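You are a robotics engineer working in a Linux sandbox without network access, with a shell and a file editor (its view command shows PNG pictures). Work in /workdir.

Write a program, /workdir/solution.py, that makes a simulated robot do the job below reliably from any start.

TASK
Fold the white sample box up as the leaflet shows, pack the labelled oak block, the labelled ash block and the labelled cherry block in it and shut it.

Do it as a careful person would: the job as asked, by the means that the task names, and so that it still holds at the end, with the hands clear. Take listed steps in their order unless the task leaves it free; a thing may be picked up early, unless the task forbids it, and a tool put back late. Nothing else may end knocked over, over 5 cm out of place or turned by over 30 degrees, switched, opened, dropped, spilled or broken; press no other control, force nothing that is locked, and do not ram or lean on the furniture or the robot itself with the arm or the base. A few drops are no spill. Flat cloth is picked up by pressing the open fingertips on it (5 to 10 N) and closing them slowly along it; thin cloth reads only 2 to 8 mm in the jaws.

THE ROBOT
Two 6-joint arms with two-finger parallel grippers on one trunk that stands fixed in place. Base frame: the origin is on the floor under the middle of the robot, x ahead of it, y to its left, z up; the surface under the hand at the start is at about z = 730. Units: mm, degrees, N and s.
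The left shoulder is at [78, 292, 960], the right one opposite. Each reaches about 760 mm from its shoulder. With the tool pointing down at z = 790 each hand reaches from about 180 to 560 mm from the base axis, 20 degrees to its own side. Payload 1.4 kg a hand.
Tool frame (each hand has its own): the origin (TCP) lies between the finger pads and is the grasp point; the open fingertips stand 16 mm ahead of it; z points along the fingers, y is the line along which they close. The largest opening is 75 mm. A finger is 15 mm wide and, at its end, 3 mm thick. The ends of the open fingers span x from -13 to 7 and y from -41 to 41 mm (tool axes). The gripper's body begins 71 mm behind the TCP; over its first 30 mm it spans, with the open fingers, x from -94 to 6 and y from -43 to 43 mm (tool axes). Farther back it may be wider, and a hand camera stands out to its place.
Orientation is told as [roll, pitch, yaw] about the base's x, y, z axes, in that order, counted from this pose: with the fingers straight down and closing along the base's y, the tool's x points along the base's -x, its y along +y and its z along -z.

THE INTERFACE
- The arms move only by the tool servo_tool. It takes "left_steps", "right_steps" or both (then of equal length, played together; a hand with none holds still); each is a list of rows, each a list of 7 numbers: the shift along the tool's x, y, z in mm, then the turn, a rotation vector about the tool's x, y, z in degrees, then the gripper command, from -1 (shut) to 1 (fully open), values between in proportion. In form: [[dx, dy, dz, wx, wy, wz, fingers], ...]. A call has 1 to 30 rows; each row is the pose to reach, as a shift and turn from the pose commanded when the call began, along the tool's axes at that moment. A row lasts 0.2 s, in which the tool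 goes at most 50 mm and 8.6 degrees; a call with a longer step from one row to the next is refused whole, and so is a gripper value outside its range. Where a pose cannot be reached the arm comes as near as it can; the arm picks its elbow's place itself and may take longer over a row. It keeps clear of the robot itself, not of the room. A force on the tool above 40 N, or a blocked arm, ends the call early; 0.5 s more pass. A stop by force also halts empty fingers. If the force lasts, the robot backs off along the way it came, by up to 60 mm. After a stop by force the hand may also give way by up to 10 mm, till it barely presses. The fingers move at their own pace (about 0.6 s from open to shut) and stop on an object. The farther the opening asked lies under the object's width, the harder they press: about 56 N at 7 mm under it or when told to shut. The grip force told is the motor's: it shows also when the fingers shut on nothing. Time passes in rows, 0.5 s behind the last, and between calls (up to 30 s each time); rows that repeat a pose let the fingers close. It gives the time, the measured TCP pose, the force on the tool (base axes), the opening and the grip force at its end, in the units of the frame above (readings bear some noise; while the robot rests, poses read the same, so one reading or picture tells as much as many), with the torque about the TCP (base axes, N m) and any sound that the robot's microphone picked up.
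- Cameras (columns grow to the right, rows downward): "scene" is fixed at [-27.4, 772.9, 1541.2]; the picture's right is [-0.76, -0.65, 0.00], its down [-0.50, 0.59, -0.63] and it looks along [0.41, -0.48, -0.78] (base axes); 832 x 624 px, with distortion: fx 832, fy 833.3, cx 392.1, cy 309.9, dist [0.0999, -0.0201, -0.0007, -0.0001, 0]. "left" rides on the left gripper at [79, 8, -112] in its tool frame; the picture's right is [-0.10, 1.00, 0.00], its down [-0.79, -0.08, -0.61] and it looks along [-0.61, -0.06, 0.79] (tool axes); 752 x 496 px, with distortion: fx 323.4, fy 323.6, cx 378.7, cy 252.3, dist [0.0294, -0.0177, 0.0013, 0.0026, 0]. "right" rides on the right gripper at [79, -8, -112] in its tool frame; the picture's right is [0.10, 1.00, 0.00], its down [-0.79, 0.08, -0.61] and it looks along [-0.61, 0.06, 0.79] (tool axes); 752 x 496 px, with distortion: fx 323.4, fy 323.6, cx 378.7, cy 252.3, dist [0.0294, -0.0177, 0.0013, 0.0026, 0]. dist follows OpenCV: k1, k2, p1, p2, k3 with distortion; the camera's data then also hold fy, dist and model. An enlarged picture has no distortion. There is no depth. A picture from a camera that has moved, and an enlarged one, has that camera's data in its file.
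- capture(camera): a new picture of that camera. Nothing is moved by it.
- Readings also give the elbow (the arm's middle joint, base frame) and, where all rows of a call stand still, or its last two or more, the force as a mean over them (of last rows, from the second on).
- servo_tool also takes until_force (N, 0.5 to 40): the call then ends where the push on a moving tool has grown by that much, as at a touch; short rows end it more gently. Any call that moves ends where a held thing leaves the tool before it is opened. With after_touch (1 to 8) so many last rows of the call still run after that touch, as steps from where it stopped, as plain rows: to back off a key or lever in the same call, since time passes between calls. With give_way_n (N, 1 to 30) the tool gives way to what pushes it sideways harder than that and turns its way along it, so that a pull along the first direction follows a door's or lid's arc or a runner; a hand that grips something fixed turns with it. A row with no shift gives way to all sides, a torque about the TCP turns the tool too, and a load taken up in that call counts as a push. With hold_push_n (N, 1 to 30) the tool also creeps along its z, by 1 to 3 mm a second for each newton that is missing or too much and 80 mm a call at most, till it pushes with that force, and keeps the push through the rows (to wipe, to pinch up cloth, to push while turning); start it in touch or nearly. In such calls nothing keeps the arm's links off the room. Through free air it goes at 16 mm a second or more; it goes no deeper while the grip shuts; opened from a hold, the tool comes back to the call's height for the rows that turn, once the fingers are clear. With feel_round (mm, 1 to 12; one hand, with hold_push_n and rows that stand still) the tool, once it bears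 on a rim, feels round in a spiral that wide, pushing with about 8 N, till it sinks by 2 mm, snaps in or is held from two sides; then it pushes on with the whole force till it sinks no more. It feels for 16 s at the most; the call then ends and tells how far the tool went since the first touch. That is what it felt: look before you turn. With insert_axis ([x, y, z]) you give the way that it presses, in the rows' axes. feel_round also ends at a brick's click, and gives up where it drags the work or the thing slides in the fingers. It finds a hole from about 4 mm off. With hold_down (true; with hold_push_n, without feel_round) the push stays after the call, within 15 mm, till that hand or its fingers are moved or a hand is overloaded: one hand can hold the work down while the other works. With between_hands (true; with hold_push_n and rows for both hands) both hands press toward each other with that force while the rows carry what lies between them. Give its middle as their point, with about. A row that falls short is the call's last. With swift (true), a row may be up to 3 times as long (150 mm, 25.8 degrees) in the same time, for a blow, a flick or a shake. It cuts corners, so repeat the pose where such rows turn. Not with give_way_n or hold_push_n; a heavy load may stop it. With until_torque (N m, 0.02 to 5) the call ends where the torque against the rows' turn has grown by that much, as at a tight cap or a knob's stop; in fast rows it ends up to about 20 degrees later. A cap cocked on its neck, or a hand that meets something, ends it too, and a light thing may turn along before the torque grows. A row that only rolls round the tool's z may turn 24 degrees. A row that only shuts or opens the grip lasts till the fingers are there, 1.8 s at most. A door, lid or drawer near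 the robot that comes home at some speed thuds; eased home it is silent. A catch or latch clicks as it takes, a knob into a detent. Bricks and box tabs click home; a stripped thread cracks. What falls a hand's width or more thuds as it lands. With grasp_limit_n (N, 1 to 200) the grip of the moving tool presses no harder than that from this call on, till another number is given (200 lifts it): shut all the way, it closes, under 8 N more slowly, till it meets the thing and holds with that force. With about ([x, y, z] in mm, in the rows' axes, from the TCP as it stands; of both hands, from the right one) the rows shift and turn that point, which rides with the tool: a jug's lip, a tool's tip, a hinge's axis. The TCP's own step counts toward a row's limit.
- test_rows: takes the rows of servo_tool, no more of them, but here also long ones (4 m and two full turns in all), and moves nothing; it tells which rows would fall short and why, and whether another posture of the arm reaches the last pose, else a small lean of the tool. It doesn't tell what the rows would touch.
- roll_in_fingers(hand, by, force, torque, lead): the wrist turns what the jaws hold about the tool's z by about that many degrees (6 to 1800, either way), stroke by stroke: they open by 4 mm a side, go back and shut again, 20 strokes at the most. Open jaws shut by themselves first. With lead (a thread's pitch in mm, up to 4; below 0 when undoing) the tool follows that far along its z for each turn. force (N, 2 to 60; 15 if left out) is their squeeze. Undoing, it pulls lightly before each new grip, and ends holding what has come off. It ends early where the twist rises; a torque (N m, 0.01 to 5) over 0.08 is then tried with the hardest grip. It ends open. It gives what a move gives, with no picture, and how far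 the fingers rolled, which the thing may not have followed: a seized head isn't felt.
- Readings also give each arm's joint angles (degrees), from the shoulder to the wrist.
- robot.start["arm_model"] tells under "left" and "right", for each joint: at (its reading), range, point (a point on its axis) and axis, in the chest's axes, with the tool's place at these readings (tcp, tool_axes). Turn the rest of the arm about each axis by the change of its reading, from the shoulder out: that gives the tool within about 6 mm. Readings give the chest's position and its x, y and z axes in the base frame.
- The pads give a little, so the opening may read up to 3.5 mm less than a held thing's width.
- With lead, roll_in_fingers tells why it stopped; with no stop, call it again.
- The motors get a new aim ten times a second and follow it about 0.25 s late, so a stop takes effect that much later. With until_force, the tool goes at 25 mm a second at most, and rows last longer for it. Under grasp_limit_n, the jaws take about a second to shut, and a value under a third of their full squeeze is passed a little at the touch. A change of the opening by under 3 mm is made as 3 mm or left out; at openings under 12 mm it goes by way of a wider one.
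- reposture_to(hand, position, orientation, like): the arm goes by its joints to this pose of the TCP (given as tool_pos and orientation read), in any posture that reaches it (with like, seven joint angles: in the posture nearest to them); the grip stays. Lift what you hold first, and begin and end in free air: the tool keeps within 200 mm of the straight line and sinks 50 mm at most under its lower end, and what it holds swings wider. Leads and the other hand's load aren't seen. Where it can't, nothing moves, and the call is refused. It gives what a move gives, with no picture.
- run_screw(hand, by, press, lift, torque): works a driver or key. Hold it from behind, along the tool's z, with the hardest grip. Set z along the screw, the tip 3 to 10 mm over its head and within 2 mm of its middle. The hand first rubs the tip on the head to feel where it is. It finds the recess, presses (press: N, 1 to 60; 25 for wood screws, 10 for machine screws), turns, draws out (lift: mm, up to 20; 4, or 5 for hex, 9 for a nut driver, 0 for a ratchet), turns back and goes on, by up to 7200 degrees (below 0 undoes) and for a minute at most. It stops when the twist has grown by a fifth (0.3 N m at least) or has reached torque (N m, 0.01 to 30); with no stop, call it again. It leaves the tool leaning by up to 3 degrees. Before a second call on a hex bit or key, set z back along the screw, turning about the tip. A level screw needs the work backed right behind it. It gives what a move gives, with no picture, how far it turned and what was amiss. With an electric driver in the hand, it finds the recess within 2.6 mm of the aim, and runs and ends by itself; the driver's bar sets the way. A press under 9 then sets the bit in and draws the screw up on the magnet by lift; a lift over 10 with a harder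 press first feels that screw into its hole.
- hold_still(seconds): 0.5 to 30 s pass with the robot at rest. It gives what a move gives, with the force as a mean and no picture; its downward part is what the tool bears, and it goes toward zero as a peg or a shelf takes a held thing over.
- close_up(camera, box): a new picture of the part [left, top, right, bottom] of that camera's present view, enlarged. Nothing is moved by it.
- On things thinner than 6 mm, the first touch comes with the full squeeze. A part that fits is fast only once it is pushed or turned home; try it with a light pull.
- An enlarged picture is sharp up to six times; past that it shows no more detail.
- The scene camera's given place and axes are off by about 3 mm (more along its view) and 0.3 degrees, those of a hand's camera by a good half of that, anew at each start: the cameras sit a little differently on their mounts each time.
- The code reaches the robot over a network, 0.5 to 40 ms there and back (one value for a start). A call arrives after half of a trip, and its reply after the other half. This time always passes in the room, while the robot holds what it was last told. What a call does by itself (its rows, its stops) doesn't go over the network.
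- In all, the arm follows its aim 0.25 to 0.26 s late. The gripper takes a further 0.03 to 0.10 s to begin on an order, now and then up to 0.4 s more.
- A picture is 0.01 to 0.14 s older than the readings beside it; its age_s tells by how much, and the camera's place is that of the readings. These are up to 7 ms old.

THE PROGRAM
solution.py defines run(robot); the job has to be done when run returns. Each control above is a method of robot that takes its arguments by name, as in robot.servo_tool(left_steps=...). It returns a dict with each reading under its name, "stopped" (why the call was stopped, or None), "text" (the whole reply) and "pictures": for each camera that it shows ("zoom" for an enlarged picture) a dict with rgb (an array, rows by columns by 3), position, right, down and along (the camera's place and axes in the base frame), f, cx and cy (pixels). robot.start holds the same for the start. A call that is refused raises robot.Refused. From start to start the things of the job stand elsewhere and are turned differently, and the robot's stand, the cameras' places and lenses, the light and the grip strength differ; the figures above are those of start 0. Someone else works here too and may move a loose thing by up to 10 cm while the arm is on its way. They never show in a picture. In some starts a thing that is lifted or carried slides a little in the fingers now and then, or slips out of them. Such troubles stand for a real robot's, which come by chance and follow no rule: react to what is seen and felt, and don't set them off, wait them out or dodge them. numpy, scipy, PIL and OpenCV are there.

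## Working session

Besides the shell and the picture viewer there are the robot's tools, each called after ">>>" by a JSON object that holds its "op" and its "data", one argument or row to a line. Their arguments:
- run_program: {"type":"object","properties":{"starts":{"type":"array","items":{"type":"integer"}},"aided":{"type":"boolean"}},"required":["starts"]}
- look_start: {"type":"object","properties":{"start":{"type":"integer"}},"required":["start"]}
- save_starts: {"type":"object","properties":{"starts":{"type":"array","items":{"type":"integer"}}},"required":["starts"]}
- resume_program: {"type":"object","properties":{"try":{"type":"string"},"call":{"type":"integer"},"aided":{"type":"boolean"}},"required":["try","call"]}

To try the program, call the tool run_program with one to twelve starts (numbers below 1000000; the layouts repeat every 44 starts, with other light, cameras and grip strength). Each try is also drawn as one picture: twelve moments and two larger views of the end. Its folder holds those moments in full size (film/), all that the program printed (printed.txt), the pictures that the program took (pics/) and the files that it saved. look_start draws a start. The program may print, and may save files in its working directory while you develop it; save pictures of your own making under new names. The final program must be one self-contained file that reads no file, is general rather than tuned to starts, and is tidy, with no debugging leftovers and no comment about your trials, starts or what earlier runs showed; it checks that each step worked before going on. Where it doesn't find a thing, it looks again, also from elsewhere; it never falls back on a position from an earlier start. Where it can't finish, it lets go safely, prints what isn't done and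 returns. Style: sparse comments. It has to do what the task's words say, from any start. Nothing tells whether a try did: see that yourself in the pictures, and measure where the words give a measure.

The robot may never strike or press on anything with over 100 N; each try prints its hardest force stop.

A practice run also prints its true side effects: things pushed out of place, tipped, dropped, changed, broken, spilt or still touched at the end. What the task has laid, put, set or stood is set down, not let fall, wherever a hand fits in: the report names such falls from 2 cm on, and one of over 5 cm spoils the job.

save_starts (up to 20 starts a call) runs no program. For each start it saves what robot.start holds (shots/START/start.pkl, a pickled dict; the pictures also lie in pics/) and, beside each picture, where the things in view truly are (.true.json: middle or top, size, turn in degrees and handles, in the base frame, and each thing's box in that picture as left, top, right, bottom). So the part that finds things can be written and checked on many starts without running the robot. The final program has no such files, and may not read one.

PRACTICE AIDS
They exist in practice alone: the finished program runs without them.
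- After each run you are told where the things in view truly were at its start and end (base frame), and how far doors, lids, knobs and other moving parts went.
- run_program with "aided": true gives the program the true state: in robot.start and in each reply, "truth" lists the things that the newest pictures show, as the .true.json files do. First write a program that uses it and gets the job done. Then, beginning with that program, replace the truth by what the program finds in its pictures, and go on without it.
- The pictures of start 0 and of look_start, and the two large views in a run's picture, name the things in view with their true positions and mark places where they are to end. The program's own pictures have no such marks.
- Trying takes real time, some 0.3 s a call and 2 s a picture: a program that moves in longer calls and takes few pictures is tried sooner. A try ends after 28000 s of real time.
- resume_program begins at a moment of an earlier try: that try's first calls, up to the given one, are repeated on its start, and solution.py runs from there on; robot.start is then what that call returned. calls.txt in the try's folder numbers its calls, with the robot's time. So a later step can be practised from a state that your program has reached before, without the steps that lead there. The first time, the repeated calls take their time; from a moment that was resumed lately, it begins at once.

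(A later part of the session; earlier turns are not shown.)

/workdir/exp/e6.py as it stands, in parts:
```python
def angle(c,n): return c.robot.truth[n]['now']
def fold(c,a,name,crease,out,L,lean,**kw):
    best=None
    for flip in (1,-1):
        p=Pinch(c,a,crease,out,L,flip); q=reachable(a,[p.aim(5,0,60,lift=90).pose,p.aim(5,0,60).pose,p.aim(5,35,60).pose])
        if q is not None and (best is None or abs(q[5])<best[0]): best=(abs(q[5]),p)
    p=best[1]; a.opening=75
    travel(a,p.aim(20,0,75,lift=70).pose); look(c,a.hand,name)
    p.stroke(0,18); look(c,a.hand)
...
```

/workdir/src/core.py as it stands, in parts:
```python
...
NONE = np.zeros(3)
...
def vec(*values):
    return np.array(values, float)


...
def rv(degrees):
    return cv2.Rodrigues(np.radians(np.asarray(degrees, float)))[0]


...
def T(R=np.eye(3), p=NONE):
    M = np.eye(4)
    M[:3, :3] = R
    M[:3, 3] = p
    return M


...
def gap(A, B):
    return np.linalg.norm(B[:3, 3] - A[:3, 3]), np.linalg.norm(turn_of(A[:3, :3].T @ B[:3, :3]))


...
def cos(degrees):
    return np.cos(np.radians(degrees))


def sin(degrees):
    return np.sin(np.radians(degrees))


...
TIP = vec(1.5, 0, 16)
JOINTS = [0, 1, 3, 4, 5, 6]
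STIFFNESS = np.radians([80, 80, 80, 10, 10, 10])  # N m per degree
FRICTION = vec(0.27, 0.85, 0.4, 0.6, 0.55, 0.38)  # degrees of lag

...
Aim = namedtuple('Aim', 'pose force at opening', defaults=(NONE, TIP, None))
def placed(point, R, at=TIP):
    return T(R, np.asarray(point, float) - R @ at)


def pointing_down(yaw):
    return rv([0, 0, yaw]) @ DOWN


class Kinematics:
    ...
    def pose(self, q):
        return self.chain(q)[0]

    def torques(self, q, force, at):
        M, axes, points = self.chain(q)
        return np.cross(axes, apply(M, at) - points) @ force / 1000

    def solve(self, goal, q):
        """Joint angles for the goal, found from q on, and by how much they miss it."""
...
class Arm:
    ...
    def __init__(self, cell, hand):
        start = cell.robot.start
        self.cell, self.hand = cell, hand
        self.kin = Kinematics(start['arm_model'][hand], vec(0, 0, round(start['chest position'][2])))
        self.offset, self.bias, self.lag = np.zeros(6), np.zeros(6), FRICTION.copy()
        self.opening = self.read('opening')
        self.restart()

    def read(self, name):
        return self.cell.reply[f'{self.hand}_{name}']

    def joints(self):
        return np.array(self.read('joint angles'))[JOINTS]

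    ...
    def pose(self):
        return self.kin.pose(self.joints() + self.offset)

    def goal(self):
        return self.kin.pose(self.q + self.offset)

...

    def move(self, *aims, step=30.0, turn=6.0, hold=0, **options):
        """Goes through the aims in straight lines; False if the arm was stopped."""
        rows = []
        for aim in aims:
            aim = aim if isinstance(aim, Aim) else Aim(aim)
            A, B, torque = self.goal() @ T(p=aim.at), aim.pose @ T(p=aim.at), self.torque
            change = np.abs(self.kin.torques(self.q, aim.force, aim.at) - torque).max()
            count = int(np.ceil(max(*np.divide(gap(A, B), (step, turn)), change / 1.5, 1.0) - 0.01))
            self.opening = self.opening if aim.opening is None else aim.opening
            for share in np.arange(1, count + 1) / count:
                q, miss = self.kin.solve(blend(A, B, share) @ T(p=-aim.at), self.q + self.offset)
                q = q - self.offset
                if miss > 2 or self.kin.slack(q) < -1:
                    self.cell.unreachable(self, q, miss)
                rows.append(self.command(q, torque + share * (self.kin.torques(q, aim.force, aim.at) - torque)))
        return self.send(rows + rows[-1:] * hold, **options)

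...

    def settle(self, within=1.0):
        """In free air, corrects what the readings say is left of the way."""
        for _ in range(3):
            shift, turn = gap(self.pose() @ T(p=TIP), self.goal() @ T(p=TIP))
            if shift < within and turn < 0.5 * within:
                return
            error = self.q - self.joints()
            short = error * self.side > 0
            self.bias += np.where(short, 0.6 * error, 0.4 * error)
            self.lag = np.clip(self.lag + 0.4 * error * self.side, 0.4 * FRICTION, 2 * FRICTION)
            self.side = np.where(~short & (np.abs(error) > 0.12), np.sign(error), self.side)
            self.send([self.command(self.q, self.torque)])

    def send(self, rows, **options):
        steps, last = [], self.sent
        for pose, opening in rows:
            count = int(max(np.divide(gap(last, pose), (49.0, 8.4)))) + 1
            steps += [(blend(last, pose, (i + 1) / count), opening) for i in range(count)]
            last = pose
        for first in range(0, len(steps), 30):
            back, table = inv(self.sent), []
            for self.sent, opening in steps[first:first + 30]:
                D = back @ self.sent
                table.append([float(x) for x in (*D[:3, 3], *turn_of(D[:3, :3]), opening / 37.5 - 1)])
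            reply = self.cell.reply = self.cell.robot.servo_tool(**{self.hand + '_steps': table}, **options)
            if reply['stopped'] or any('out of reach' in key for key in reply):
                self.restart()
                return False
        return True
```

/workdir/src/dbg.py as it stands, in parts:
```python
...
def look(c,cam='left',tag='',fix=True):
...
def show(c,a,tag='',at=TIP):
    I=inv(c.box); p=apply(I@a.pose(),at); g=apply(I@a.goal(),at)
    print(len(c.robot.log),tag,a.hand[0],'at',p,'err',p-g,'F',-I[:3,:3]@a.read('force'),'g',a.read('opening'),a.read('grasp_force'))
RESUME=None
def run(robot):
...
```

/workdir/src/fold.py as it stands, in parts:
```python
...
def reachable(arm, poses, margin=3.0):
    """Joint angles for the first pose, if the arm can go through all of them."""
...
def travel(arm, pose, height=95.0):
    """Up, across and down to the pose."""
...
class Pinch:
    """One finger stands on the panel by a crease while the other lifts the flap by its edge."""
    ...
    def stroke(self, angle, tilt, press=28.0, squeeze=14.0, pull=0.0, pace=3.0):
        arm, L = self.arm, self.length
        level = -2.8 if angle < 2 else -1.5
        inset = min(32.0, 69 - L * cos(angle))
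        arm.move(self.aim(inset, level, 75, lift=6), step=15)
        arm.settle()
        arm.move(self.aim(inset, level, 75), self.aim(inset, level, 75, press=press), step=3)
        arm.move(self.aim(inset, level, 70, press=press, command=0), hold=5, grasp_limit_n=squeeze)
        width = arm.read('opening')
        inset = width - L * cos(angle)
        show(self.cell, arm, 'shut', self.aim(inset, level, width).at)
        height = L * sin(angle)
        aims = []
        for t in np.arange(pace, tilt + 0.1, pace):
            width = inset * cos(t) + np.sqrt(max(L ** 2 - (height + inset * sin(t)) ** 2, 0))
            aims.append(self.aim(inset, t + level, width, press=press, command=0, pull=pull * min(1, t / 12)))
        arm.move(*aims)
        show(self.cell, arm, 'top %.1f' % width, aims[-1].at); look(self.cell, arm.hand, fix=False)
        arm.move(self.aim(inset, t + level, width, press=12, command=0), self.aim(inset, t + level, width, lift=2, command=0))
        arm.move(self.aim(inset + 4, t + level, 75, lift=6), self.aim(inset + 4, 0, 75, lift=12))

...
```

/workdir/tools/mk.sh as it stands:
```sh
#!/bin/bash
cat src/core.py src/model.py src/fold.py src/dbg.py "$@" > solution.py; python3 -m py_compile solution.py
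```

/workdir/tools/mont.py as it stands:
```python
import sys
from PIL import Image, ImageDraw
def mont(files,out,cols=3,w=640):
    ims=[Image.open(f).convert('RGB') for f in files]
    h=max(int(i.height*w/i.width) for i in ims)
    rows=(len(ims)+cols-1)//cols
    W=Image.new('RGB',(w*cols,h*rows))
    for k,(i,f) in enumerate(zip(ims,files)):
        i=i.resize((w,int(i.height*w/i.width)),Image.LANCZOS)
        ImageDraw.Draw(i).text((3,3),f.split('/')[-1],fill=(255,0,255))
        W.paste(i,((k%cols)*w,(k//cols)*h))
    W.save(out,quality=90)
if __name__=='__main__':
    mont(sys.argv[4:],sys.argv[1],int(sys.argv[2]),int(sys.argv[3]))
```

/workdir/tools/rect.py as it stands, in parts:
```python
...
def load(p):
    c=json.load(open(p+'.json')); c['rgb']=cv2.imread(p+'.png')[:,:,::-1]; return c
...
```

>>> {"op": "run_program", "data": {
  "starts": [0],
  "aided": true
}}

```text
start 0: the program ran to its end; ended at 148 s after 122 calls; force stops 2, the hardest at 48 N; side effects: none; picture: runs/015_start0/film.png
truly, at the start (base frame, mm): white sample box middle [336.0, 246.0, 731.0], turned -7.0 degrees; labelled oak block middle [517.0, -143.0, 751.0], turned 71.0 degrees; white sample box inside top [336.0, 248.0, 733.0], turned -7.0 degrees; labelled ash block middle [441.0, -117.0, 751.0], turned 71.0 degrees; labelled cherry block middle [366.0, -90.0, 751.0], turned 71.0 degrees; order board middle [441.0, -117.0, 736.0], turned 71.0 degrees; white sample box inner wall middle [317.0, 82.0, 731.0], turned to 0.0 degrees (shut 90.0, open 0.0); white sample box front wall middle [324.0, 136.0, 731.0], turned to -0.0 degrees (shut 90.0, open 0.0); white sample box wall top middle [320.0, 109.0, 731.0], turned to -0.0 degrees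 (shut 90.0, open 0.0); white sample box left front ear middle [204.0, 148.0, 731.0], turned to -0.0 degrees (shut 90.0, open 0.0); white sample box left side middle [216.0, 260.0, 731.0], turned to 0.0 degrees (shut 90.0, open 0.0); white sample box right front ear middle [443.0, 121.0, 731.0], turned to -0.0 degrees (shut 90.0, open 0.0); white sample box right side middle [456.0, 232.0, 731.0], turned to 0.0 degrees (shut 90.0, open 0.0); white sample box back wall middle [349.0, 356.0, 731.0], turned to -0.0 degrees (shut 90.0, open 0.0); white sample box left back ear middle [229.0, 369.0, 731.0], turned to 0.0 degrees (shut 90.0, open 0.0); white sample box right back ear middle [469.0, 342.0, 731.0], turned to 0.0 degrees (shut 90.0, open 0.0)
truly, at the end (base frame, mm): white sample box middle [318.0, 253.0, 732.0], turned -14.0 degrees; labelled oak block middle [517.0, -143.0, 751.0], turned 71.0 degrees; white sample box inside top [318.0, 255.0, 733.0], turned -14.0 degrees; labelled ash block middle [441.0, -117.0, 751.0], turned 71.0 degrees; labelled cherry block middle [366.0, -90.0, 751.0], turned 71.0 degrees; white sample box left lid wing middle [276.0, 491.0, 749.0], turned to 66.4 degrees (shut 90.0, open 0.0); white sample box lid middle [371.0, 463.0, 731.0], turned to 0.0 degrees (shut 90.0, open 0.0); white sample box left back ear middle [228.0, 390.0, 732.0], turned to 0.1 degrees (shut 90.0, open 0.0); white sample box lid flap middle [396.0, 561.0, 732.0], turned to 0.1 degrees (shut 90.0, open 0.0); white sample box back wall middle [345.0, 361.0, 732.0], turned to -0.0 degrees (shut 90.0, open 0.0); white sample box right lid wing middle [479.0, 438.0, 732.0], turned to 0.7 degrees (shut 90.0, open 0.0); order board middle [441.0,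 -117.0, 736.0], turned 71.0 degrees; white sample box left side middle [201.0, 283.0, 732.0], turned to 0.0 degrees (shut 90.0, open 0.0); white sample box right back ear middle [460.0, 330.0, 739.0], turned to 0.0 degrees (shut 90.0, open 0.0); white sample box inner wall middle [277.0, 93.0, 732.0], turned to 0.0 degrees (shut 90.0, open 0.0); white sample box right front ear middle [405.0, 115.0, 739.0], turned to -0.0 degrees (shut 90.0, open 0.0)
truly, parts that move: white sample box inner wall turns from 90 (shut) to 0 (open) degrees: 0 at the start, 0 to 0 on the way, 0 at the end; white sample box front wall turns from 90 (shut) to 0 (open) degrees: -0 at the start, -0 to 0.1 on the way, 0 at the end; white sample box wall top turns from 90 (shut) to 0 (open) degrees: -0 at the start, -0 to -0 on the way, -0 at the end; white sample box left front ear turns from 90 (shut) to 0 (open) degrees: -0 at the start, -0 to -0 on the way, -0 at the end; white sample box left side turns from 90 (shut) to 0 (open) degrees: 0 at the start, 0 to 0 on the way, 0 at the end; white sample box right front ear turns from 90 (shut) to 0 (open) degrees: -0 at the start, -0 to -0 on the way, -0 at the end; white sample box right side turns from 90 (shut) to 0 (open) degrees: 0 at the start, 0 to 25.2 on the way, 19.2 at the end; white sample box back wall turns from 90 (shut) to 0 (open) degrees: -0 at the start, -0.1 to 0.4 on the way, -0 at the end
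6  2.1] err [0. 0. 0.] F [ 0.4 -0.7 -2.8] g 47.8 0.0
34  +side=19 ([290.0, 253.0, 732.0], -10.0, 0)
37  +side=19 ([291.0, 253.0, 731.0], -10.0, 0)
42 right lid wing +side=19 ([291.0, 253.0, 731.0], -10.0, 0)
48 shut l at [ 72.7 227.6  -0.9] err [ 1.  -2.4 -3.5] F [  2.6   2.9 -21.1] g 51.8 5.7
49 top 51.0 l at [ 60.1 228.6  -3.4] err [-19.8  -1.4  -6.4] F [ -0.9  -0.2 -21.5] g 25.3 0.1
50  +side=19 ([292.0, 253.0, 732.0], -10.0, 0)
53  +side=19 ([293.0, 253.0, 732.0], -10.0, 0)
  !! 58 stopped in row 9 (left hand): the force on the tool passed its limit at 48 N (the readings are from after the stop); the commanded pose is now the measured one {}
59 shut l at [ 72.7 233.5  -1. ] err [ 7.3  3.5 -3.9] F [  2.2  -0.1 -23.2] g 64.6 6.1
60 top 59.2 l at [ 57.9 234.7  -6.5] err [-9.2  4.7 -9.5] F [ -0.6  -1.5 -19.2] g 28.1 0.1
61  +wing=0 +side=19 ([295.0, 254.0, 732.0], -11.0, 0)
64  +wing=0 +side=19 ([297.0, 254.0, 732.0], -11.0, 0)
70 shut l at [ 67.4 232.3  -1.3] err [ 2.8  2.3 -4.2] F [ -1.7  -0.2 -24.4] g 66.2 6.5
71 top 60.2 l at [ 54.  231.6  -6.1] err [-11.5   1.6  -9.1] F [  1.8  -0.7 -22. ] g 31.9 0.0
72  +side=19 ([298.0, 254.0, 732.0], -11.0, 0)
75  +side=19 ([300.0, 254.0, 732.0], -12.0, 0)
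79 left lid wing  ([300.0, 254.0, 732.0], -12.0, 0)
85 shut l at [-69.6 228.   -1.3] err [-5.2 -2.  -4.2] F [  1.4   1.9 -28.5] g 66.5 14.4
86 top 64.3 l at [-67.2 228.9   0.1] err [-2.  -1.1 -2.9] F [  2.9   2.1 -28.1] g 64.1 9.0
87  -wing=29 ([299.0, 255.0, 732.0], -12.0, 0)
90  -wing=10 ([298.0, 255.0, 732.0], -12.0, 0)
96 shut l at [-64.8 230.4  -0.7] err [-2.8  0.4 -3.7] F [  1.9   1.1 -27.3] g 70.2 15.0
97 top 59.5 l at [-58.3 230.4  -0.7] err [ 2.5  0.4 -3.7] F [  9.5   3.5 -26.2] g 57.7 7.6
98  -wing=68 ([298.0, 255.0, 732.0], -12.0, 0)
101  -wing=32 ([302.0, 253.0, 732.0], -13.0, 0)
107 shut l at [-65.1 230.9  -0.8] err [-2.9  1.  -3.7] F [  0.1   1.  -26.9] g 66.0 6.8
108 top 40.5 l at [-53.  230.5  -3.1] err [ 6.5  0.5 -6.1] F [  8.6   2.1 -24.7] g 29.2 0.2
109  -wing=114 ([301.0, 253.0, 732.0], -13.0, 0)
112  -wing=66 +wing=1 ([315.0, 253.0, 732.0], -14.0, 0)
115 pinched l at [-90.1 233.    1.9] err [ 2.1  3.  -1.1] F [ 1.9  1.1 -5.8] g 15.6 1.0
116  -wing=76 +wing=1 ([316.0, 253.0, 732.0], -15.0, 0)
117 leant l at [-87.5 233.4   3. ] err [ 4.6  3.4 -0.5] F [ 5.1  4.2 -5.8] g 2.9 17.6
118  -wing=106 +wing=1 ([318.0, 254.0, 732.0], -15.0, 0)
121  -wing=66 +wing=1 ([318.0, 253.0, 732.0], -14.0, 0)
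122  -wing=66 +wing=1 ([318.0, 253.0, 732.0], -14.0, 0)
```

```bash
cd /workdir; head -14 runs/015_start0/printed.txt; python3 - <<'EOF'
import pickle,numpy as np
np.set_printoptions(suppress=True,linewidth=170,precision=1)
L=pickle.load(open('runs/015_start0/log.pkl','rb'))
for i in list(range(4,36))+list(range(53,60)):
    d=L[i]
    if d['kind'].startswith('servo'): print(i+1,round(d['time'],1),d['left_tool_pos'],d['left_force'],d['left_opening'],d['left_grasp_force'],d['arms']['left']['bias'])
EOF
```

```text
4 right side  ([336.0, 246.0, 731.0], -7.0, 0)
10 shut l at [78.8 -4.4 -1.6] err [ 2.8 -4.4 -4.5] F [ -3.7   0.4 -22.7] g 67.0 16.2
11 top 65.6 l at [72.5 -4.  -1.7] err [-4.  -4.  -4.7] F [ -2.5  -1.3 -21.7] g 65.0 14.1
12  +side=25 ([337.0, 246.0, 731.0], -7.0, 0)
15  +side=7 ([335.0, 246.0, 732.0], -7.0, 0)
  !! 20 stopped in row 5 (left hand): the force on the tool passed its limit at 40 N (the readings are from after the stop); the commanded pose is now the measured one {}
21 shut l at [79.9 -4.2 -1.5] err [ 2.2 -4.2 -4.4] F [ -3.1   0.  -23.6] g 63.0 9.5
  !! 22 stopped in row 10 (left hand): the arm was blocked (hand on something outside); the commanded pose is now the measured one {}
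22 top 59.1 l at [85.5 -3.4  0.7] err [0. 0. 0.] F [ 0.2 -2.  -2.1] g 48.1 0.1
23  +side=17 ([328.0, 248.0, 732.0], -7.0, 0)
26  +side=17 ([322.0, 249.0, 732.0], -8.0, 0)
32 shut l at [70.8 -2.3 -1.5] err [-3.4 -2.3 -4.5] F [ -1.3   0.3 -21.9] g 66.6 11.3
  !! 33 stopped in row 10 (left hand): the arm was blocked (hand on something outside); the commanded pose is now the measured one {}
33 top 58.9 l at [60.  -4.6  2.1] err [0. 0. 0.] F [ 0.4 -0.7 -2.8] g 47.8 0.0
5 6.2 [447.1, 233.2, 754.9] [-3.1, 0.8, 2.6] 75.0 0.1 [0. 0. 0. 0. 0. 0.]
6 6.9 [446.6, 233.3, 751.9] [-4.3, 1.4, 0.1] 75.0 0.0 [ 0.   0.3 -0.4  0.2 -0.   0.1]
7 7.6 [450.4, 231.9, 755.5] [6.0, -1.0, -3.4] 75.0 0.0 [ 0.1  0.1 -0.4  0.1  0.   0.1]
8 8.3 [448.4, 232.3, 753.9] [3.9, -1.3, -2.5] 75.0 0.1 [ 0.1  0.1 -0.1  0.  -0.   0.1]
9 10.6 [447.7, 229.8, 743.1] [-4.0, 0.4, 28.3] 74.2 0.1 [ 0.1  0.1 -0.1  0.  -0.   0.1]
10 12.3 [447.0, 228.8, 743.9] [3.6, -0.8, 22.7] 67.0 16.2 [ 0.1  0.1 -0.1  0.  -0.   0.1]
11 14.6 [435.3, 230.7, 751.8] [2.6, 1.0, 21.7] 65.0 14.1 [ 0.1  0.1 -0.1  0.  -0.   0.1]
13 16.5 [436.1, 233.3, 756.2] [-2.5, 1.8, -2.7] 38.8 0.0 [ 0.1  0.1 -0.1  0.  -0.   0.1]
14 17.9 [443.7, 233.0, 760.1] [-8.0, 0.8, 0.9] 74.6 0.2 [ 0.1  0.1 -0.1  0.  -0.   0.1]
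16 18.6 [445.3, 233.2, 752.9] [-7.4, 0.4, 2.8] 74.6 0.1 [ 0.1  0.1 -0.1  0.  -0.   0.1]
17 19.3 [447.4, 232.6, 754.4] [-4.2, 0.8, 0.8] 74.6 0.1 [ 0.   0.  -0.4  0.3 -0.1  0.1]
18 20.0 [446.3, 232.8, 753.4] [3.6, -1.2, -2.9] 74.6 0.0 [ 0.  -0.1 -0.2  0.3 -0.2  0.2]
19 20.7 [443.7, 233.4, 755.2] [3.5, -1.6, -2.2] 74.6 0.1 [ 0.  -0.2 -0.2  0.4 -0.1  0.2]
20 22.1 [444.5, 231.4, 746.8] [-1.0, -0.8, 0.2] 74.6 0.1 [ 0.  -0.2 -0.2  0.4 -0.1  0.2]
21 25.0 [444.9, 229.1, 744.6] [3.1, -0.4, 23.6] 63.0 9.5 [ 0.  -0.2 -0.2  0.4 -0.1  0.2]
22 28.2 [437.5, 230.6, 758.2] [0.0, 2.0, 2.1] 48.1 0.1 [ 0.  -0.2 -0.2  0.4 -0.1  0.2]
24 30.1 [421.2, 234.1, 754.4] [0.0, 0.0, -4.9] 18.1 0.1 [ 0.  -0.2 -0.2  0.4 -0.1  0.2]
25 31.8 [432.7, 232.7, 753.5] [-2.0, -0.5, 1.2] 74.5 0.1 [ 0.  -0.2 -0.2  0.4 -0.1  0.2]
27 32.7 [421.3, 233.5, 748.7] [7.4, -1.2, -1.1] 74.5 0.4 [ 0.  -0.2 -0.2  0.4 -0.1  0.2]
28 33.4 [424.0, 233.9, 750.9] [2.5, -1.1, -2.7] 74.5 0.0 [ 0.1 -0.9  0.  -0.7  0.4  0.2]
29 34.1 [430.7, 232.8, 755.0] [0.1, 0.2, -1.9] 74.5 0.1 [ 0.1 -1.2 -0.  -1.3  1.   0.3]
30 34.9 [431.8, 233.0, 756.0] [-2.0, 0.7, -2.3] 74.5 0.1 [ 0.2 -1.2 -0.  -1.4  1.2  0.3]
31 37.0 [426.4, 232.1, 742.6] [0.5, 0.9, 30.6] 74.6 0.0 [ 0.2 -1.2 -0.  -1.4  1.2  0.3]
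32 38.7 [425.2, 232.3, 744.3] [1.2, -0.5, 21.9] 66.6 11.3 [ 0.2 -1.2 -0.  -1.4  1.2  0.3]
33 41.8 [401.1, 233.6, 758.4] [-0.3, 0.7, 2.8] 47.8 0.0 [ 0.2 -1.2 -0.  -1.4  1.2  0.3]
35 43.6 [406.4, 238.8, 766.8] [1.0, -2.4, -3.9] 20.3 0.1 [ 0.2 -1.2 -0.  -1.4  1.2  0.3]
36 45.5 [419.8, 235.3, 757.9] [-6.8, 1.7, 2.4] 74.6 0.1 [ 0.2 -1.2 -0.  -1.4  1.2  0.3]
54 69.1 [424.1, 463.6, 752.9] [-7.5, -4.1, 2.3] 75.0 0.0 [ 0.2 -1.4  0.2 -1.1 -1.   0.2]
55 69.8 [428.9, 465.1, 757.0] [10.2, 5.0, -3.8] 75.0 0.0 [ 0.2 -1.7  0.4 -1.8 -1.4  0.3]
56 70.5 [426.7, 463.3, 752.3] [-1.6, -0.1, 1.9] 75.0 0.1 [ 0.2 -1.6  0.5 -2.1 -1.4  0.5]
57 71.2 [426.9, 464.1, 752.0] [1.4, 0.4, 0.3] 75.0 0.1 [ 0.3 -1.6  0.1 -2.  -1.3  0.7]
58 73.6 [426.5, 463.3, 749.1] [1.6, 1.2, 0.6] 75.0 0.0 [ 0.3 -1.6  0.1 -2.  -1.3  0.7]
59 76.5 [435.3, 467.3, 745.6] [-2.1, 0.5, 23.2] 64.6 6.1 [ 0.3 -1.6  0.1 -2.  -1.3  0.7]
60 79.3 [409.2, 472.8, 750.8] [0.9, 1.4, 19.2] 28.1 0.1 [ 0.3 -1.6  0.1 -2.  -1.3  0.7]
```

```bash
cd /workdir
cat > tools/jl.py <<'EOF'
import sys,pickle
exec(open('src/core.py').read())
np.set_printoptions(suppress=True,linewidth=190,precision=2,formatter={'float':'{:5.2f}'.format})
st=pickle.load(open('shots/0/start.pkl','rb')); h=sys.argv[4] if len(sys.argv)>4 else 'left'; K=Kinematics(st['arm_model'][h],vec(0,0,960))
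L=pickle.load(open(sys.argv[1]+'/log.pkl','rb'))
for i in range(int(sys.argv[2])-1,int(sys.argv[3])):
    d=L[i]
    if not d['kind'].startswith('servo'): continue
    a=d['arms'][h]; q=np.array(d[h+'_joint angles'])[JOINTS]; qc=K.solve(a['sent'],q)[0]
    print(i+1,'lead',qc-q,'err',q-a['q'],'side',a['side'].round().astype(int))
EOF
python3 tools/jl.py runs/015_start0 1 8;python3 tools/jl.py runs/015_start0 14 19; python3 tools/jl.py runs/014_start0 1 7; python3 tools/jl.py runs/014_start0 20 24; python3 tools/jl.py runs/015_start0 76 83
```

```text
1 lead [ 0.00  0.00  0.00  0.00  0.00  0.00] err [ 0.00  0.00  0.00  0.00  0.00  0.00] side [0 0 0 0 0 0]
2 lead [-0.47  0.94 -0.86 -0.49 -0.14 -0.47] err [ 0.20 -0.09  0.46 -0.11 -0.41  0.09] side [-1  1 -1 -1 -1 -1]
3 lead [-0.27  1.17 -0.34 -0.16 -0.24 -0.47] err [ 0.00 -0.32  0.74 -0.45 -0.31  0.09] side [-1  1  1 -1 -1 -1]
5 lead [-0.17  1.32 -1.05 -0.22 -0.59 -0.18] err [-0.10 -0.47  0.65 -0.38  0.04 -0.20] side [-1  1 -1 -1 -1 -1]
6 lead [-0.09  0.98 -1.01  0.58 -0.43  0.48] err [-0.10  0.33 -0.05  0.02 -0.16 -0.10] side [-1  1 -1  1 -1  1]
7 lead [-0.11 -0.89 -0.37  0.26  0.40  0.49] err [ 0.00  0.13 -0.65  0.32  0.14 -0.00] side [-1 -1 -1  1  1  1]
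8 lead [-0.02 -1.02  0.52 -0.32 -0.30  0.39] err [-0.10  0.13 -0.25  0.02 -0.16  0.10] side [-1 -1  1 -1 -1  1]
14 lead [-0.17  0.63 -0.17 -0.08 -0.55 -0.43] err [ 0.05  0.39 -0.32  0.40  0.09  0.23] side [-1  1 -1  1 -1 -1]
16 lead [-0.18  0.93 -0.94  0.86 -0.59 -0.24] err [ 0.06  0.09  0.44 -0.54  0.13  0.05] side [-1  1 -1  1 -1 -1]
17 lead [-0.24  0.66 -0.47  0.70 -0.73 -0.09] err [ 0.06  0.29 -0.46  0.16  0.13 -0.15] side [-1  1 -1  1 -1 -1]
18 lead [-0.20 -1.08  0.15  0.15 -0.66  0.53] err [-0.04  0.19  0.04 -0.34 -0.07 -0.05] side [-1 -1  1 -1 -1  1]
19 lead [-0.07 -0.97  0.02  0.27 -0.41  0.58] err [-0.14 -0.11  0.14  0.46 -0.27 -0.05] side [-1 -1  1  1 -1  1]
1 lead [ 0.10 -0.00  0.00 -0.00 -0.00 -0.00] err [-0.10  0.00  0.00  0.00  0.00  0.00] side [0 0 0 0 0 0]
2 lead [-0.55  0.86 -0.77 -0.61 -0.24 -0.74] err [ 0.28 -0.01  0.37  0.01 -0.31  0.36] side [-1  1 -1 -1 -1 -1]
3 lead [-0.25  1.13 -0.12 -0.33 -0.24 -0.54] err [-0.02 -0.29  0.52 -0.27 -0.31  0.16] side [-1  1  1 -1 -1 -1]
4 lead [-0.21  1.19 -0.26 -0.30 -0.37 -0.32] err [-0.06 -0.34  0.66 -0.30 -0.18 -0.06] side [-1  1  1 -1 -1 -1]
5 lead [-0.17  0.73 -0.38 -0.20  0.53 -0.27] err [-0.06  0.46 -0.04  0.80  0.02 -0.06] side [-1  1 -1  1  1 -1]
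6 lead [-0.02 -1.14 -0.36 -0.54  0.52 -0.22] err [-0.16  0.36 -0.04  0.10  0.02 -0.06] side [-1 -1 -1 -1  1 -1]
7 lead [ 0.03 -1.10  0.26 -0.44  0.50 -0.07] err [ 0.24 -0.04 -0.64 -0.10  0.02 -0.16] side [ 1 -1 -1 -1  1 -1]
20 lead [ 0.09 -1.07  0.24  0.40  0.20  0.05] err [ 0.18 -0.07 -0.31 -0.38  0.33  0.33] side [ 1 -1  1  1  1  1]
21 lead [-0.31  1.12 -1.01  0.60 -0.39 -0.37] err [ 0.25 -0.37  0.62 -0.58 -0.01  0.14] side [-1  1 -1  1 -1 -1]
23 lead [-0.33  0.92 -1.00  0.75 -0.50 -0.41] err [ 0.28 -0.17  0.61 -0.73  0.10  0.17] side [-1  1 -1  1 -1 -1]
24 lead [-0.40  0.79 -0.92  0.88 -0.70 -0.48] err [ 0.08  0.13 -0.09 -0.13  0.20  0.07] side [-1  1 -1  1 -1 -1]
76 lead [-0.07 -1.16 -1.32  2.77 -0.19  0.05] err [ 0.34 -0.98  0.41 -0.76 -0.02  0.33] side [ 1 -1 -1  1  1  1]
77 lead [-0.84 -1.36 -0.22  2.08 -0.40 -0.93] err [ 0.61 -0.77  0.65 -2.31  0.18  0.39] side [-1 -1  1 -1  1 -1]
78 lead [-0.64  0.19 -0.25  2.14 -0.30 -0.73] err [ 0.41  0.26  0.68 -2.37  0.08  0.19] side [-1  1  1 -1  1 -1]
80 lead [-0.12  0.17  0.18  1.31 -0.71  0.02] err [ 0.40  0.28  0.25 -1.54 -0.99  0.36] side [ 1  1  1 -1 -1  1]
81 lead [-0.45 -2.12 -0.96  2.65  0.39 -0.70] err [ 0.20 -0.02  0.05 -0.64 -0.59  0.16] side [-1 -1 -1  1  1 -1]
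82 lead [-0.55 -1.60 -0.71  2.69  0.49 -0.55] err [ 0.10 -0.52 -0.25 -0.04 -0.09 -0.14] side [-1 -1 -1  1  1 -1]
83 lead [-0.35  0.14 -0.23  2.73  0.38  0.00] err [-0.20  0.08  0.45 -0.04  0.11  0.06] side [-1  1  1  1  1  1]
```

```bash
cd /workdir
python3 - <<'EOF'
s=open('src/core.py').read()
s=s.replace("FRICTION = vec(0.27, 0.85, 0.4, 0.6, 0.55, 0.38)","FRICTION = vec(0.25, 1.0, 0.6, 0.5, 0.48, 0.42)")
s=s.replace("self.offset, self.bias, self.lag = np.zeros(6), np.zeros(6), FRICTION.copy()","self.offset, self.bias, self.lag = np.zeros(6), vec(0, 0, -0.3, 0, 0, 0), FRICTION.copy()")
s=s.replace("""            for share in np.arange(1, count + 1) / count:
                q, miss""","""            shares = np.arange(1, count + 1) / count
            if ease and aim is aims[-1]:
                shares = np.r_[shares[:-1], 1 - vec(0.45, 0.15, 0.03, 0) / count]
            for share in shares:
                q, miss""")
s=s.replace("""        for aim in aims:
            aim = aim if isinstance(aim, Aim) else Aim(aim)
""","""        aims = [aim if isinstance(aim, Aim) else Aim(aim) for aim in aims]
        for aim in aims:
""")
s=s.replace("hold=0, **options):\n        \"\"\"Goes","hold=0, ease=False, **options):\n        \"\"\"Goes").replace("change / 1.5","change / 1.0")
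a=s.index("    def settle"); b=s.index("    def send")
s=s[:a]+'''    def settle(self, within=1.5):
        """In free air, corrects what the readings say is left of the way."""
        for _ in range(2):
            shift, turn = gap(self.pose() @ T(p=TIP), self.goal() @ T(p=TIP))
            if shift < within and turn < 0.4 * within:
                return
            error = np.clip(self.q - self.joints(), -1.2, 1.2)
            before = self.bias + self.lag * self.side
            self.side = np.where(np.abs(error) > 0.25, np.sign(error), self.side)
            self.bias = np.clip(self.bias + 0.5 * error, -1.2, 1.2)
            after = self.bias + self.lag * self.side
            self.send([(self.kin.pose(self.q + before + (after - before) * share), self.opening)
                       for share in (0.55, 0.8, 0.93, 1.0)])

'''+s[b:]
open('src/core.py','w').write(s)
s=open('src/fold.py').read()
s=s.replace("""        arm.move(self.aim(inset, level, 75, lift=6), step=15)
        arm.settle()
""","""        arm.move(self.aim(inset, level, 75, lift=8), step=15, ease=True); show(self.cell, arm, 'hover')
        arm.settle(); show(self.cell, arm, 'settled')
""")
open('src/fold.py','w').write(s)
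s=open('src/dbg.py').read()
s=s.replace("RESUME=None","""def angle(c,n): return c.robot.truth[n]['now']
def ori(yaw=0,tilt=0,tdir=0): return rv(tilt*vec(sin(tdir),-cos(tdir),0))@pointing_down(yaw)
TOE=vec(7,0,16)
def P(c,p,R,F=NONE,at=TIP,g=None): return Aim(c.box@placed(p,R,at),c.box[:3,:3]@np.array(F,float),at,g)
def push(c,a,at=TIP):
    q=a.joints(); d=a.kin.solve(a.sent,q)[0]-q-a.bias; J=np.array([a.kin.torques(q,e,at) for e in np.eye(3)]).T
    return c.box[:3,:3].T@np.linalg.lstsq(J/(STIFFNESS*FRICTION)[:,None],d/FRICTION,rcond=None)[0]
RESUME=None""")
open('src/dbg.py','w').write(s)
EOF
cat > exp/e8.py <<'EOF'
def main(c):
    a=c.arms['left']; r=c.arms['right']; name='left side'; L=47
    best=None
    for flip in (1,-1):
        p=Pinch(c,a,(-96.5,0),(-1,0),L,flip); q=reachable(a,[p.aim(20,0,75,lift=90).pose,p.aim(20,0,75).pose,p.aim(20,30,60).pose])
        if q is not None and (best is None or abs(q[5])<best[0]): best=(abs(q[5]),p)
    p=best[1]
    travel(a,p.aim(20,0,75,lift=70).pose)
    p.stroke(0,18,press=22); look(c,'left')
    for _ in range(2):
        if angle(c,name)>28: break
        p.stroke(angle(c,name),27,press=22,squeeze=8,pull=4); look(c,'left')
    Rl=ori(180 if 0 else 0); Rr=ori(0,35,100)
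    a.move(p.aim(20,0,75,lift=70)); a.opening=0
    Rl=ori(90); travel(a,P(c,(-150,30,25),Rl).pose)
    r.opening=0; travel(r,P(c,(35,-55,30),Rr).pose,120); r.move(P(c,(35,-55,4),Rr),P(c,(35,-55,3),Rr,(0,0,-14)),step=8)
    V=((-90,30,20),80)
    th0=angle(c,name)
    for th in (60,90,120):
        aims=[]
        for t in np.linspace(th0,th,8):
            rad=44 if t<80 else 36
            aims.append(P(c,(-96.5-rad*cos(t)-3*sin(t),30,1.5+(rad*sin(t)-8 if t<80 else 30)),Rl,(2,0,0)))
        a.move(P(c,(-152,30,max(5,47*sin(th0)-10)),Rl),*aims,step=8); print('push',push(c,a)); look(c,'left',fix=False)
        if th==90: c.robot.hold_still(seconds=10); print('push',push(c,a)); look(c,'left',fix=False)
        a.move(P(c,(-152,30,30),Rl),step=10); look(c,'left'); th0=angle(c,name)
    for z,F in ((24,3),(14,6),(7,12)):
        a.move(P(c,(-120,30,33),Rl),P(c,(-75,30,33),Rl,(2,0,0)),P(c,(-66,30,z),Rl,(1,0,-F)),step=6); print('push',push(c,a)); look(c,'left',fix=False)
        a.move(P(c,(-80,30,36),Rl),P(c,(-140,30,36),Rl),step=10); look(c,'left')
    c.robot.hold_still(seconds=25); look(c,'left'); look(c,'scene')
EOF
tools/mk.sh exp/e8.py
```

```text
(no output)
```

>>> {"op": "run_program", "data": {
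  "starts": [0],
  "aided": true
}}

```text
start 0: the program ran to its end; ended at 87 s after 64 calls; force stops 0; side effects: sample box is still touched; picture: runs/016_start0/film.png
truly, at the start (base frame, mm): white sample box middle [336.0, 246.0, 731.0], turned -7.0 degrees; labelled oak block middle [517.0, -143.0, 751.0], turned 71.0 degrees; white sample box inside top [336.0, 248.0, 733.0], turned -7.0 degrees; labelled ash block middle [441.0, -117.0, 751.0], turned 71.0 degrees; labelled cherry block middle [366.0, -90.0, 751.0], turned 71.0 degrees; order board middle [441.0, -117.0, 736.0], turned 71.0 degrees; white sample box inner wall middle [317.0, 82.0, 731.0], turned to 0.0 degrees (shut 90.0, open 0.0); white sample box front wall middle [324.0, 136.0, 731.0], turned to -0.0 degrees (shut 90.0, open 0.0); white sample box wall top middle [320.0, 109.0, 731.0], turned to -0.0 degrees (shut 90.0, open 0.0); white sample box left front ear middle [204.0, 148.0, 731.0], turned to -0.0 degrees (shut 90.0, open 0.0); white sample box left side middle [216.0, 260.0, 731.0], turned to 0.0 degrees (shut 90.0, open 0.0); white sample box right front ear middle [443.0, 121.0, 731.0], turned to -0.0 degrees (shut 90.0, open 0.0); white sample box right side middle [456.0, 232.0, 731.0], turned to 0.0 degrees (shut 90.0, open 0.0); white sample box back wall middle [349.0, 356.0, 731.0], turned to -0.0 degrees (shut 90.0, open 0.0); white sample box left back ear middle [229.0, 369.0, 731.0], turned to 0.0 degrees (shut 90.0, open 0.0); white sample box right back ear middle [469.0, 342.0, 731.0], turned to 0.0 degrees (shut 90.0, open 0.0)
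truly, at the end (base frame, mm): white sample box middle [337.0, 246.0, 731.0], turned -7.0 degrees; labelled oak block middle [517.0, -143.0, 751.0], turned 71.0 degrees; white sample box inside top [337.0, 248.0, 733.0], turned -7.0 degrees; labelled ash block middle [441.0, -117.0, 751.0], turned 71.0 degrees; labelled cherry block middle [366.0, -90.0, 751.0], turned 71.0 degrees; white sample box front wall middle [324.0, 136.0, 731.0], turned to 0.0 degrees (shut 90.0, open 0.0); white sample box wall top middle [321.0, 109.0, 732.0], turned to -0.0 degrees (shut 90.0, open 0.0); white sample box right front ear middle [444.0, 121.0, 731.0], turned to 0.0 degrees (shut 90.0, open 0.0); white sample box right side middle [457.0, 232.0, 731.0], turned to 0.0 degrees (shut 90.0, open 0.0); white sample box inner wall middle [318.0, 82.0, 732.0], turned to -0.0 degrees (shut 90.0, open 0.0); white sample box left side middle [217.0, 260.0, 732.0], turned to 0.0 degrees (shut 90.0, open 0.0); white sample box left back ear middle [230.0, 369.0, 732.0], turned to 0.0 degrees (shut 90.0, open 0.0); white sample box left front ear middle [204.0, 148.0, 732.0], turned to 0.0 degrees (shut 90.0, open 0.0); white sample box back wall middle [349.0, 356.0, 731.0], turned to 0.0 degrees (shut 90.0, open 0.0); white sample box right back ear middle [469.0, 342.0, 732.0], turned to 0.0 degrees (shut 90.0, open 0.0); white sample box left lid wing middle [252.0, 477.0, 732.0], turned to 0.0 degrees (shut 90.0, open 0.0)
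truly, parts that move: white sample box inner wall turns from 90 (shut) to 0 (open) degrees: 0 at the start, 0 to 0 on the way, -0 at the end; white sample box front wall turns from 90 (shut) to 0 (open) degrees: -0 at the start, -0 to -0 on the way, 0 at the end; white sample box wall top turns from 90 (shut) to 0 (open) degrees: -0 at the start, -0 to -0 on the way, -0 at the end; white sample box left front ear turns from 90 (shut) to 0 (open) degrees: -0 at the start, -0 to -0 on the way, 0 at the end; white sample box left side turns from 90 (shut) to 0 (open) degrees: 0 at the start, 0 to 0 on the way, 0 at the end; white sample box right front ear turns from 90 (shut) to 0 (open) degrees: -0 at the start, -0 to -0 on the way, 0 at the end; white sample box right side turns from 90 (shut) to 0 (open) degrees: 0 at the start, 0 to 0 on the way, 0 at the end; white sample box back wall turns from 90 (shut) to 0 (open) degrees: -0 at the start, -0 to -0 on the way, 0 at the end
"}
push [-0.4  0.1 -1.7]
37   ([337.0, 246.0, 731.0], -7.0, 0)
  !! 38 None {'left hand out of reach, approached as far as the arm can': "row 1 (row 1: the arm would meet the robot's body; short by 6.0 mm and 6.0 degrees)"}
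39   ([337.0, 246.0, 731.0], -7.0, 0)
  !! 40 None {'left hand out of reach, approached as far as the arm can': "row 1 (row 1: the arm would meet the robot's body; short by 9.0 mm and 6.0 degrees)"}
push [-0.4  0.1 -1.7]
41   ([337.0, 246.0, 731.0], -7.0, 0)
push [-0.4  0.1 -1.7]
43   ([337.0, 246.0, 731.0], -7.0, 0)
  !! 44 None {'left hand out of reach, approached as far as the arm can': "row 1 (row 1: the arm would meet the robot's body; short by 7.0 mm and 7.0 degrees)"}
45   ([337.0, 246.0, 731.0], -7.0, 0)
  !! 46 None {'left hand out of reach, approached as far as the arm can': "row 1 (row 1: the arm would meet the robot's body; short by 8.0 mm and 6.0 degrees)"}
push [-0.4  0.1 -1.7]
47   ([337.0, 246.0, 731.0], -7.0, 0)
  !! 48 None {'left hand out of reach, approached as far as the arm can': "row 1 (row 1: the arm would meet the robot's body; short by 7.0 mm and 6.0 degrees)"}
49   ([337.0, 246.0, 731.0], -7.0, 0)
  !! 50 None {'left hand out of reach, approached as far as the arm can': "row 1 (row 1: the arm would meet the robot's body; short by 6.0 mm and 6.0 degrees)"}
push [-0.4  0.1 -1.7]
51   ([337.0, 246.0, 731.0], -7.0, 0)
  !! 52 None {'left hand out of reach, approached as far as the arm can': "row 1 (row 1: the arm would meet the robot's body; short by 9.0 mm and 6.0 degrees)"}
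53   ([337.0, 246.0, 731.0], -7.0, 0)
  !! 54 None {'left hand out of reach, approached as far as the arm can': "row 1 (row 1: the arm would meet the robot's body; short by 6.0 mm and 7.0 degrees)"}
push [-0.4  0.  -1.5]
55   ([337.0, 246.0, 731.0], -7.0, 0)
  !! 56 None {'left hand out of reach, approached as far as the arm can': "row 1 (row 1: the arm would meet the robot's body; short by 11.0 mm and 7.0 degrees)"}
57   ([337.0, 246.0, 731.0], -7.0, 0)
  !! 58 None {'left hand out of reach, approached as far as the arm can': "row 1 (row 1: the arm would meet the robot's body; short by 6.0 mm and 7.0 degrees)"}
push [-0.4  0.  -1.6]
59   ([337.0, 246.0, 731.0], -7.0, 0)
  !! 60 None {'left hand out of reach, approached as far as the arm can': "row 1 (row 1: the arm would meet the robot's body; short by 11.0 mm and 7.0 degrees)"}
61   ([337.0, 246.0, 731.0], -7.0, 0)
63   ([337.0, 246.0, 731.0], -7.0, 0)
64   ([337.0, 246.0, 731.0], -7.0, 0)
```

```bash
cd /workdir; head -24 $(ls -d runs/* | tail -1)/printed.txt
```

```text
  !! 3 None {'left hand out of reach, approached as far as the arm can': "row 1 (row 1: the arm would meet the robot's body; short by 14.0 mm and 1.0 degrees)"}
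  !! 4 None {'left hand out of reach, approached as far as the arm can': "row 1 (row 1: the arm would meet the robot's body; short by 19.0 mm and 1.0 degrees)"}
4 hover l at [-115.2   -2.8   84.9] err [0. 0. 0.] F [-1.   0.4 -1.7] g 75.0 0.1
4 settled l at [-115.2   -2.8   84.9] err [0. 0. 0.] F [-1.   0.4 -1.7] g 75.0 0.1
  !! 5 None {'left hand out of reach, approached as far as the arm can': "row 1 (row 1: the arm would meet the robot's body; short by 6.0 mm and 1.0 degrees)"}
  !! 6 None {'left hand out of reach, approached as far as the arm can': "row 1 (row 1: the arm would meet the robot's body; short by 26.0 mm and 2.0 degrees)"}
6 shut l at [-83.8  -2.3  84.2] err [0. 0. 0.] F [ 0.6  1.  -1.5] g 63.0 0.3
  !! 7 None {'left hand out of reach, approached as far as the arm can': "row 1 (row 1: the arm would meet the robot's body; short by 15.0 mm and 2.0 degrees)"}
7 top 62.0 l at [-88.7  -1.6  73.4] err [0. 0. 0.] F [-2.4  2.6  0.1] g 30.0 0.1
8   ([336.0, 246.0, 731.0], -7.0, 0)
  !! 10 stopped in row 4 (left hand): the arm was blocked (arm near the robot's body); the commanded pose is now the measured one {}
11   ([337.0, 246.0, 732.0], -7.0, 0)
  !! 12 None {'left hand out of reach, approached as far as the arm can': "row 2 (row 2: the arm would meet the robot's body; short by 4.0 mm and 5.0 degrees)"}
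12 hover l at [-112.1   -3.2   16.7] err [0. 0. 0.] F [-1.8 -0.8  0.3] g 74.9 0.1
12 settled l at [-112.1   -3.2   16.7] err [0. 0. 0.] F [-1.8 -0.8  0.3] g 74.9 0.1
  !! 13 None {'left hand out of reach, approached as far as the arm can': "row 1 (row 1: the arm would meet the robot's body; short by 3.0 mm and 4.0 degrees)"}
  !! 14 None {'left hand out of reach, approached as far as the arm can': "row 1 (row 1: the arm would meet the robot's body; short by 7.0 mm and 2.0 degrees)"}
14 shut l at [-80.2  -2.4  13. ] err [0. 0. 0.] F [-0.6 -1.1  0.2] g 64.9 0.0
  !! 15 None {'left hand out of reach, approached as far as the arm can': "row 2 (row 2: the arm would meet the robot's body; short by 7.0 mm and 1.0 degrees)"}
15 top 62.2 l at [-82.2  -5.3   7.8] err [0. 0. 0.] F [-2.2  0.   1.9] g 20.5 0.1
16   ([337.0, 246.0, 732.0], -7.0, 0)
  !! 18 stopped in row 6 (left hand): the arm was blocked (arm near the robot's body); the commanded pose is now the measured one {}
19   ([336.0, 246.0, 732.0], -7.0, 0)
  !! 20 None {'left hand out of reach, approached as far as the arm can': "row 1 (row 1: the arm would meet the robot's body; short by 1.0 mm and 4.0 degrees)"}
```

```bash
cd /workdir; ls runs/016_start0/film; python3 tools/mont.py view/a.jpg 3 640 runs/016_start0/film/*02*.* shots/15/pics/000_scene.png shots/13/pics/000_scene.png shots/5/pics/000_scene.png shots/9/pics/000_scene.png shots/0/pics/000_scene.png; python3 tools/jl.py runs/016_start0 1 3; python3 -c "
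import pickle
L=pickle.load(open('runs/016_start0/log.pkl','rb'))
for d in L[:3]: print(d['left_joint angles'],d['left_tool_pos'],d['left_orientation'])"
```

```text
00_0s.png
01_5s.png
02_11s.png
03_17s.png
04_22s.png
05_29s.png
06_42s.png
07_55s.png
08_60s.png
09_87s.png
10_87s.png
11_87s.png
1 lead [ 0.10 -0.00 -0.30 -0.10 -0.00  0.10] err [-0.10  0.00  0.00  0.10  0.00 -0.10] side [0 0 0 0 0 0]
2 lead [-0.54 -0.29  0.33 -0.52 -0.37 -0.99] err [ 0.79 -0.71 -0.03  0.02 -0.11  0.57] side [ 1 -1  1 -1 -1 -1]
3 lead [-0.44  3.70  1.63 -4.30 -0.27 -0.78] err [ 0.69 -2.70 -1.33  3.80 -0.21  0.37] side [ 1  1  1 -1 -1 -1]
[24.9, 5.1, 0.0, 96.0, 78.4, 90.6, 24.8] [286.8, 176.2, 993.8] [0.3, -0.7, -0.1]
[29.1, -11.7, 0.0, 147.3, 44.4, 89.6, -67.9] [222.9, 254.7, 845.0] [-0.1, -0.3, -96.9]
[29.0, -9.6, 0.0, 149.0, 41.1, 89.5, -68.1] [221.7, 255.6, 832.9] [-0.5, -0.3, -97.1]
```

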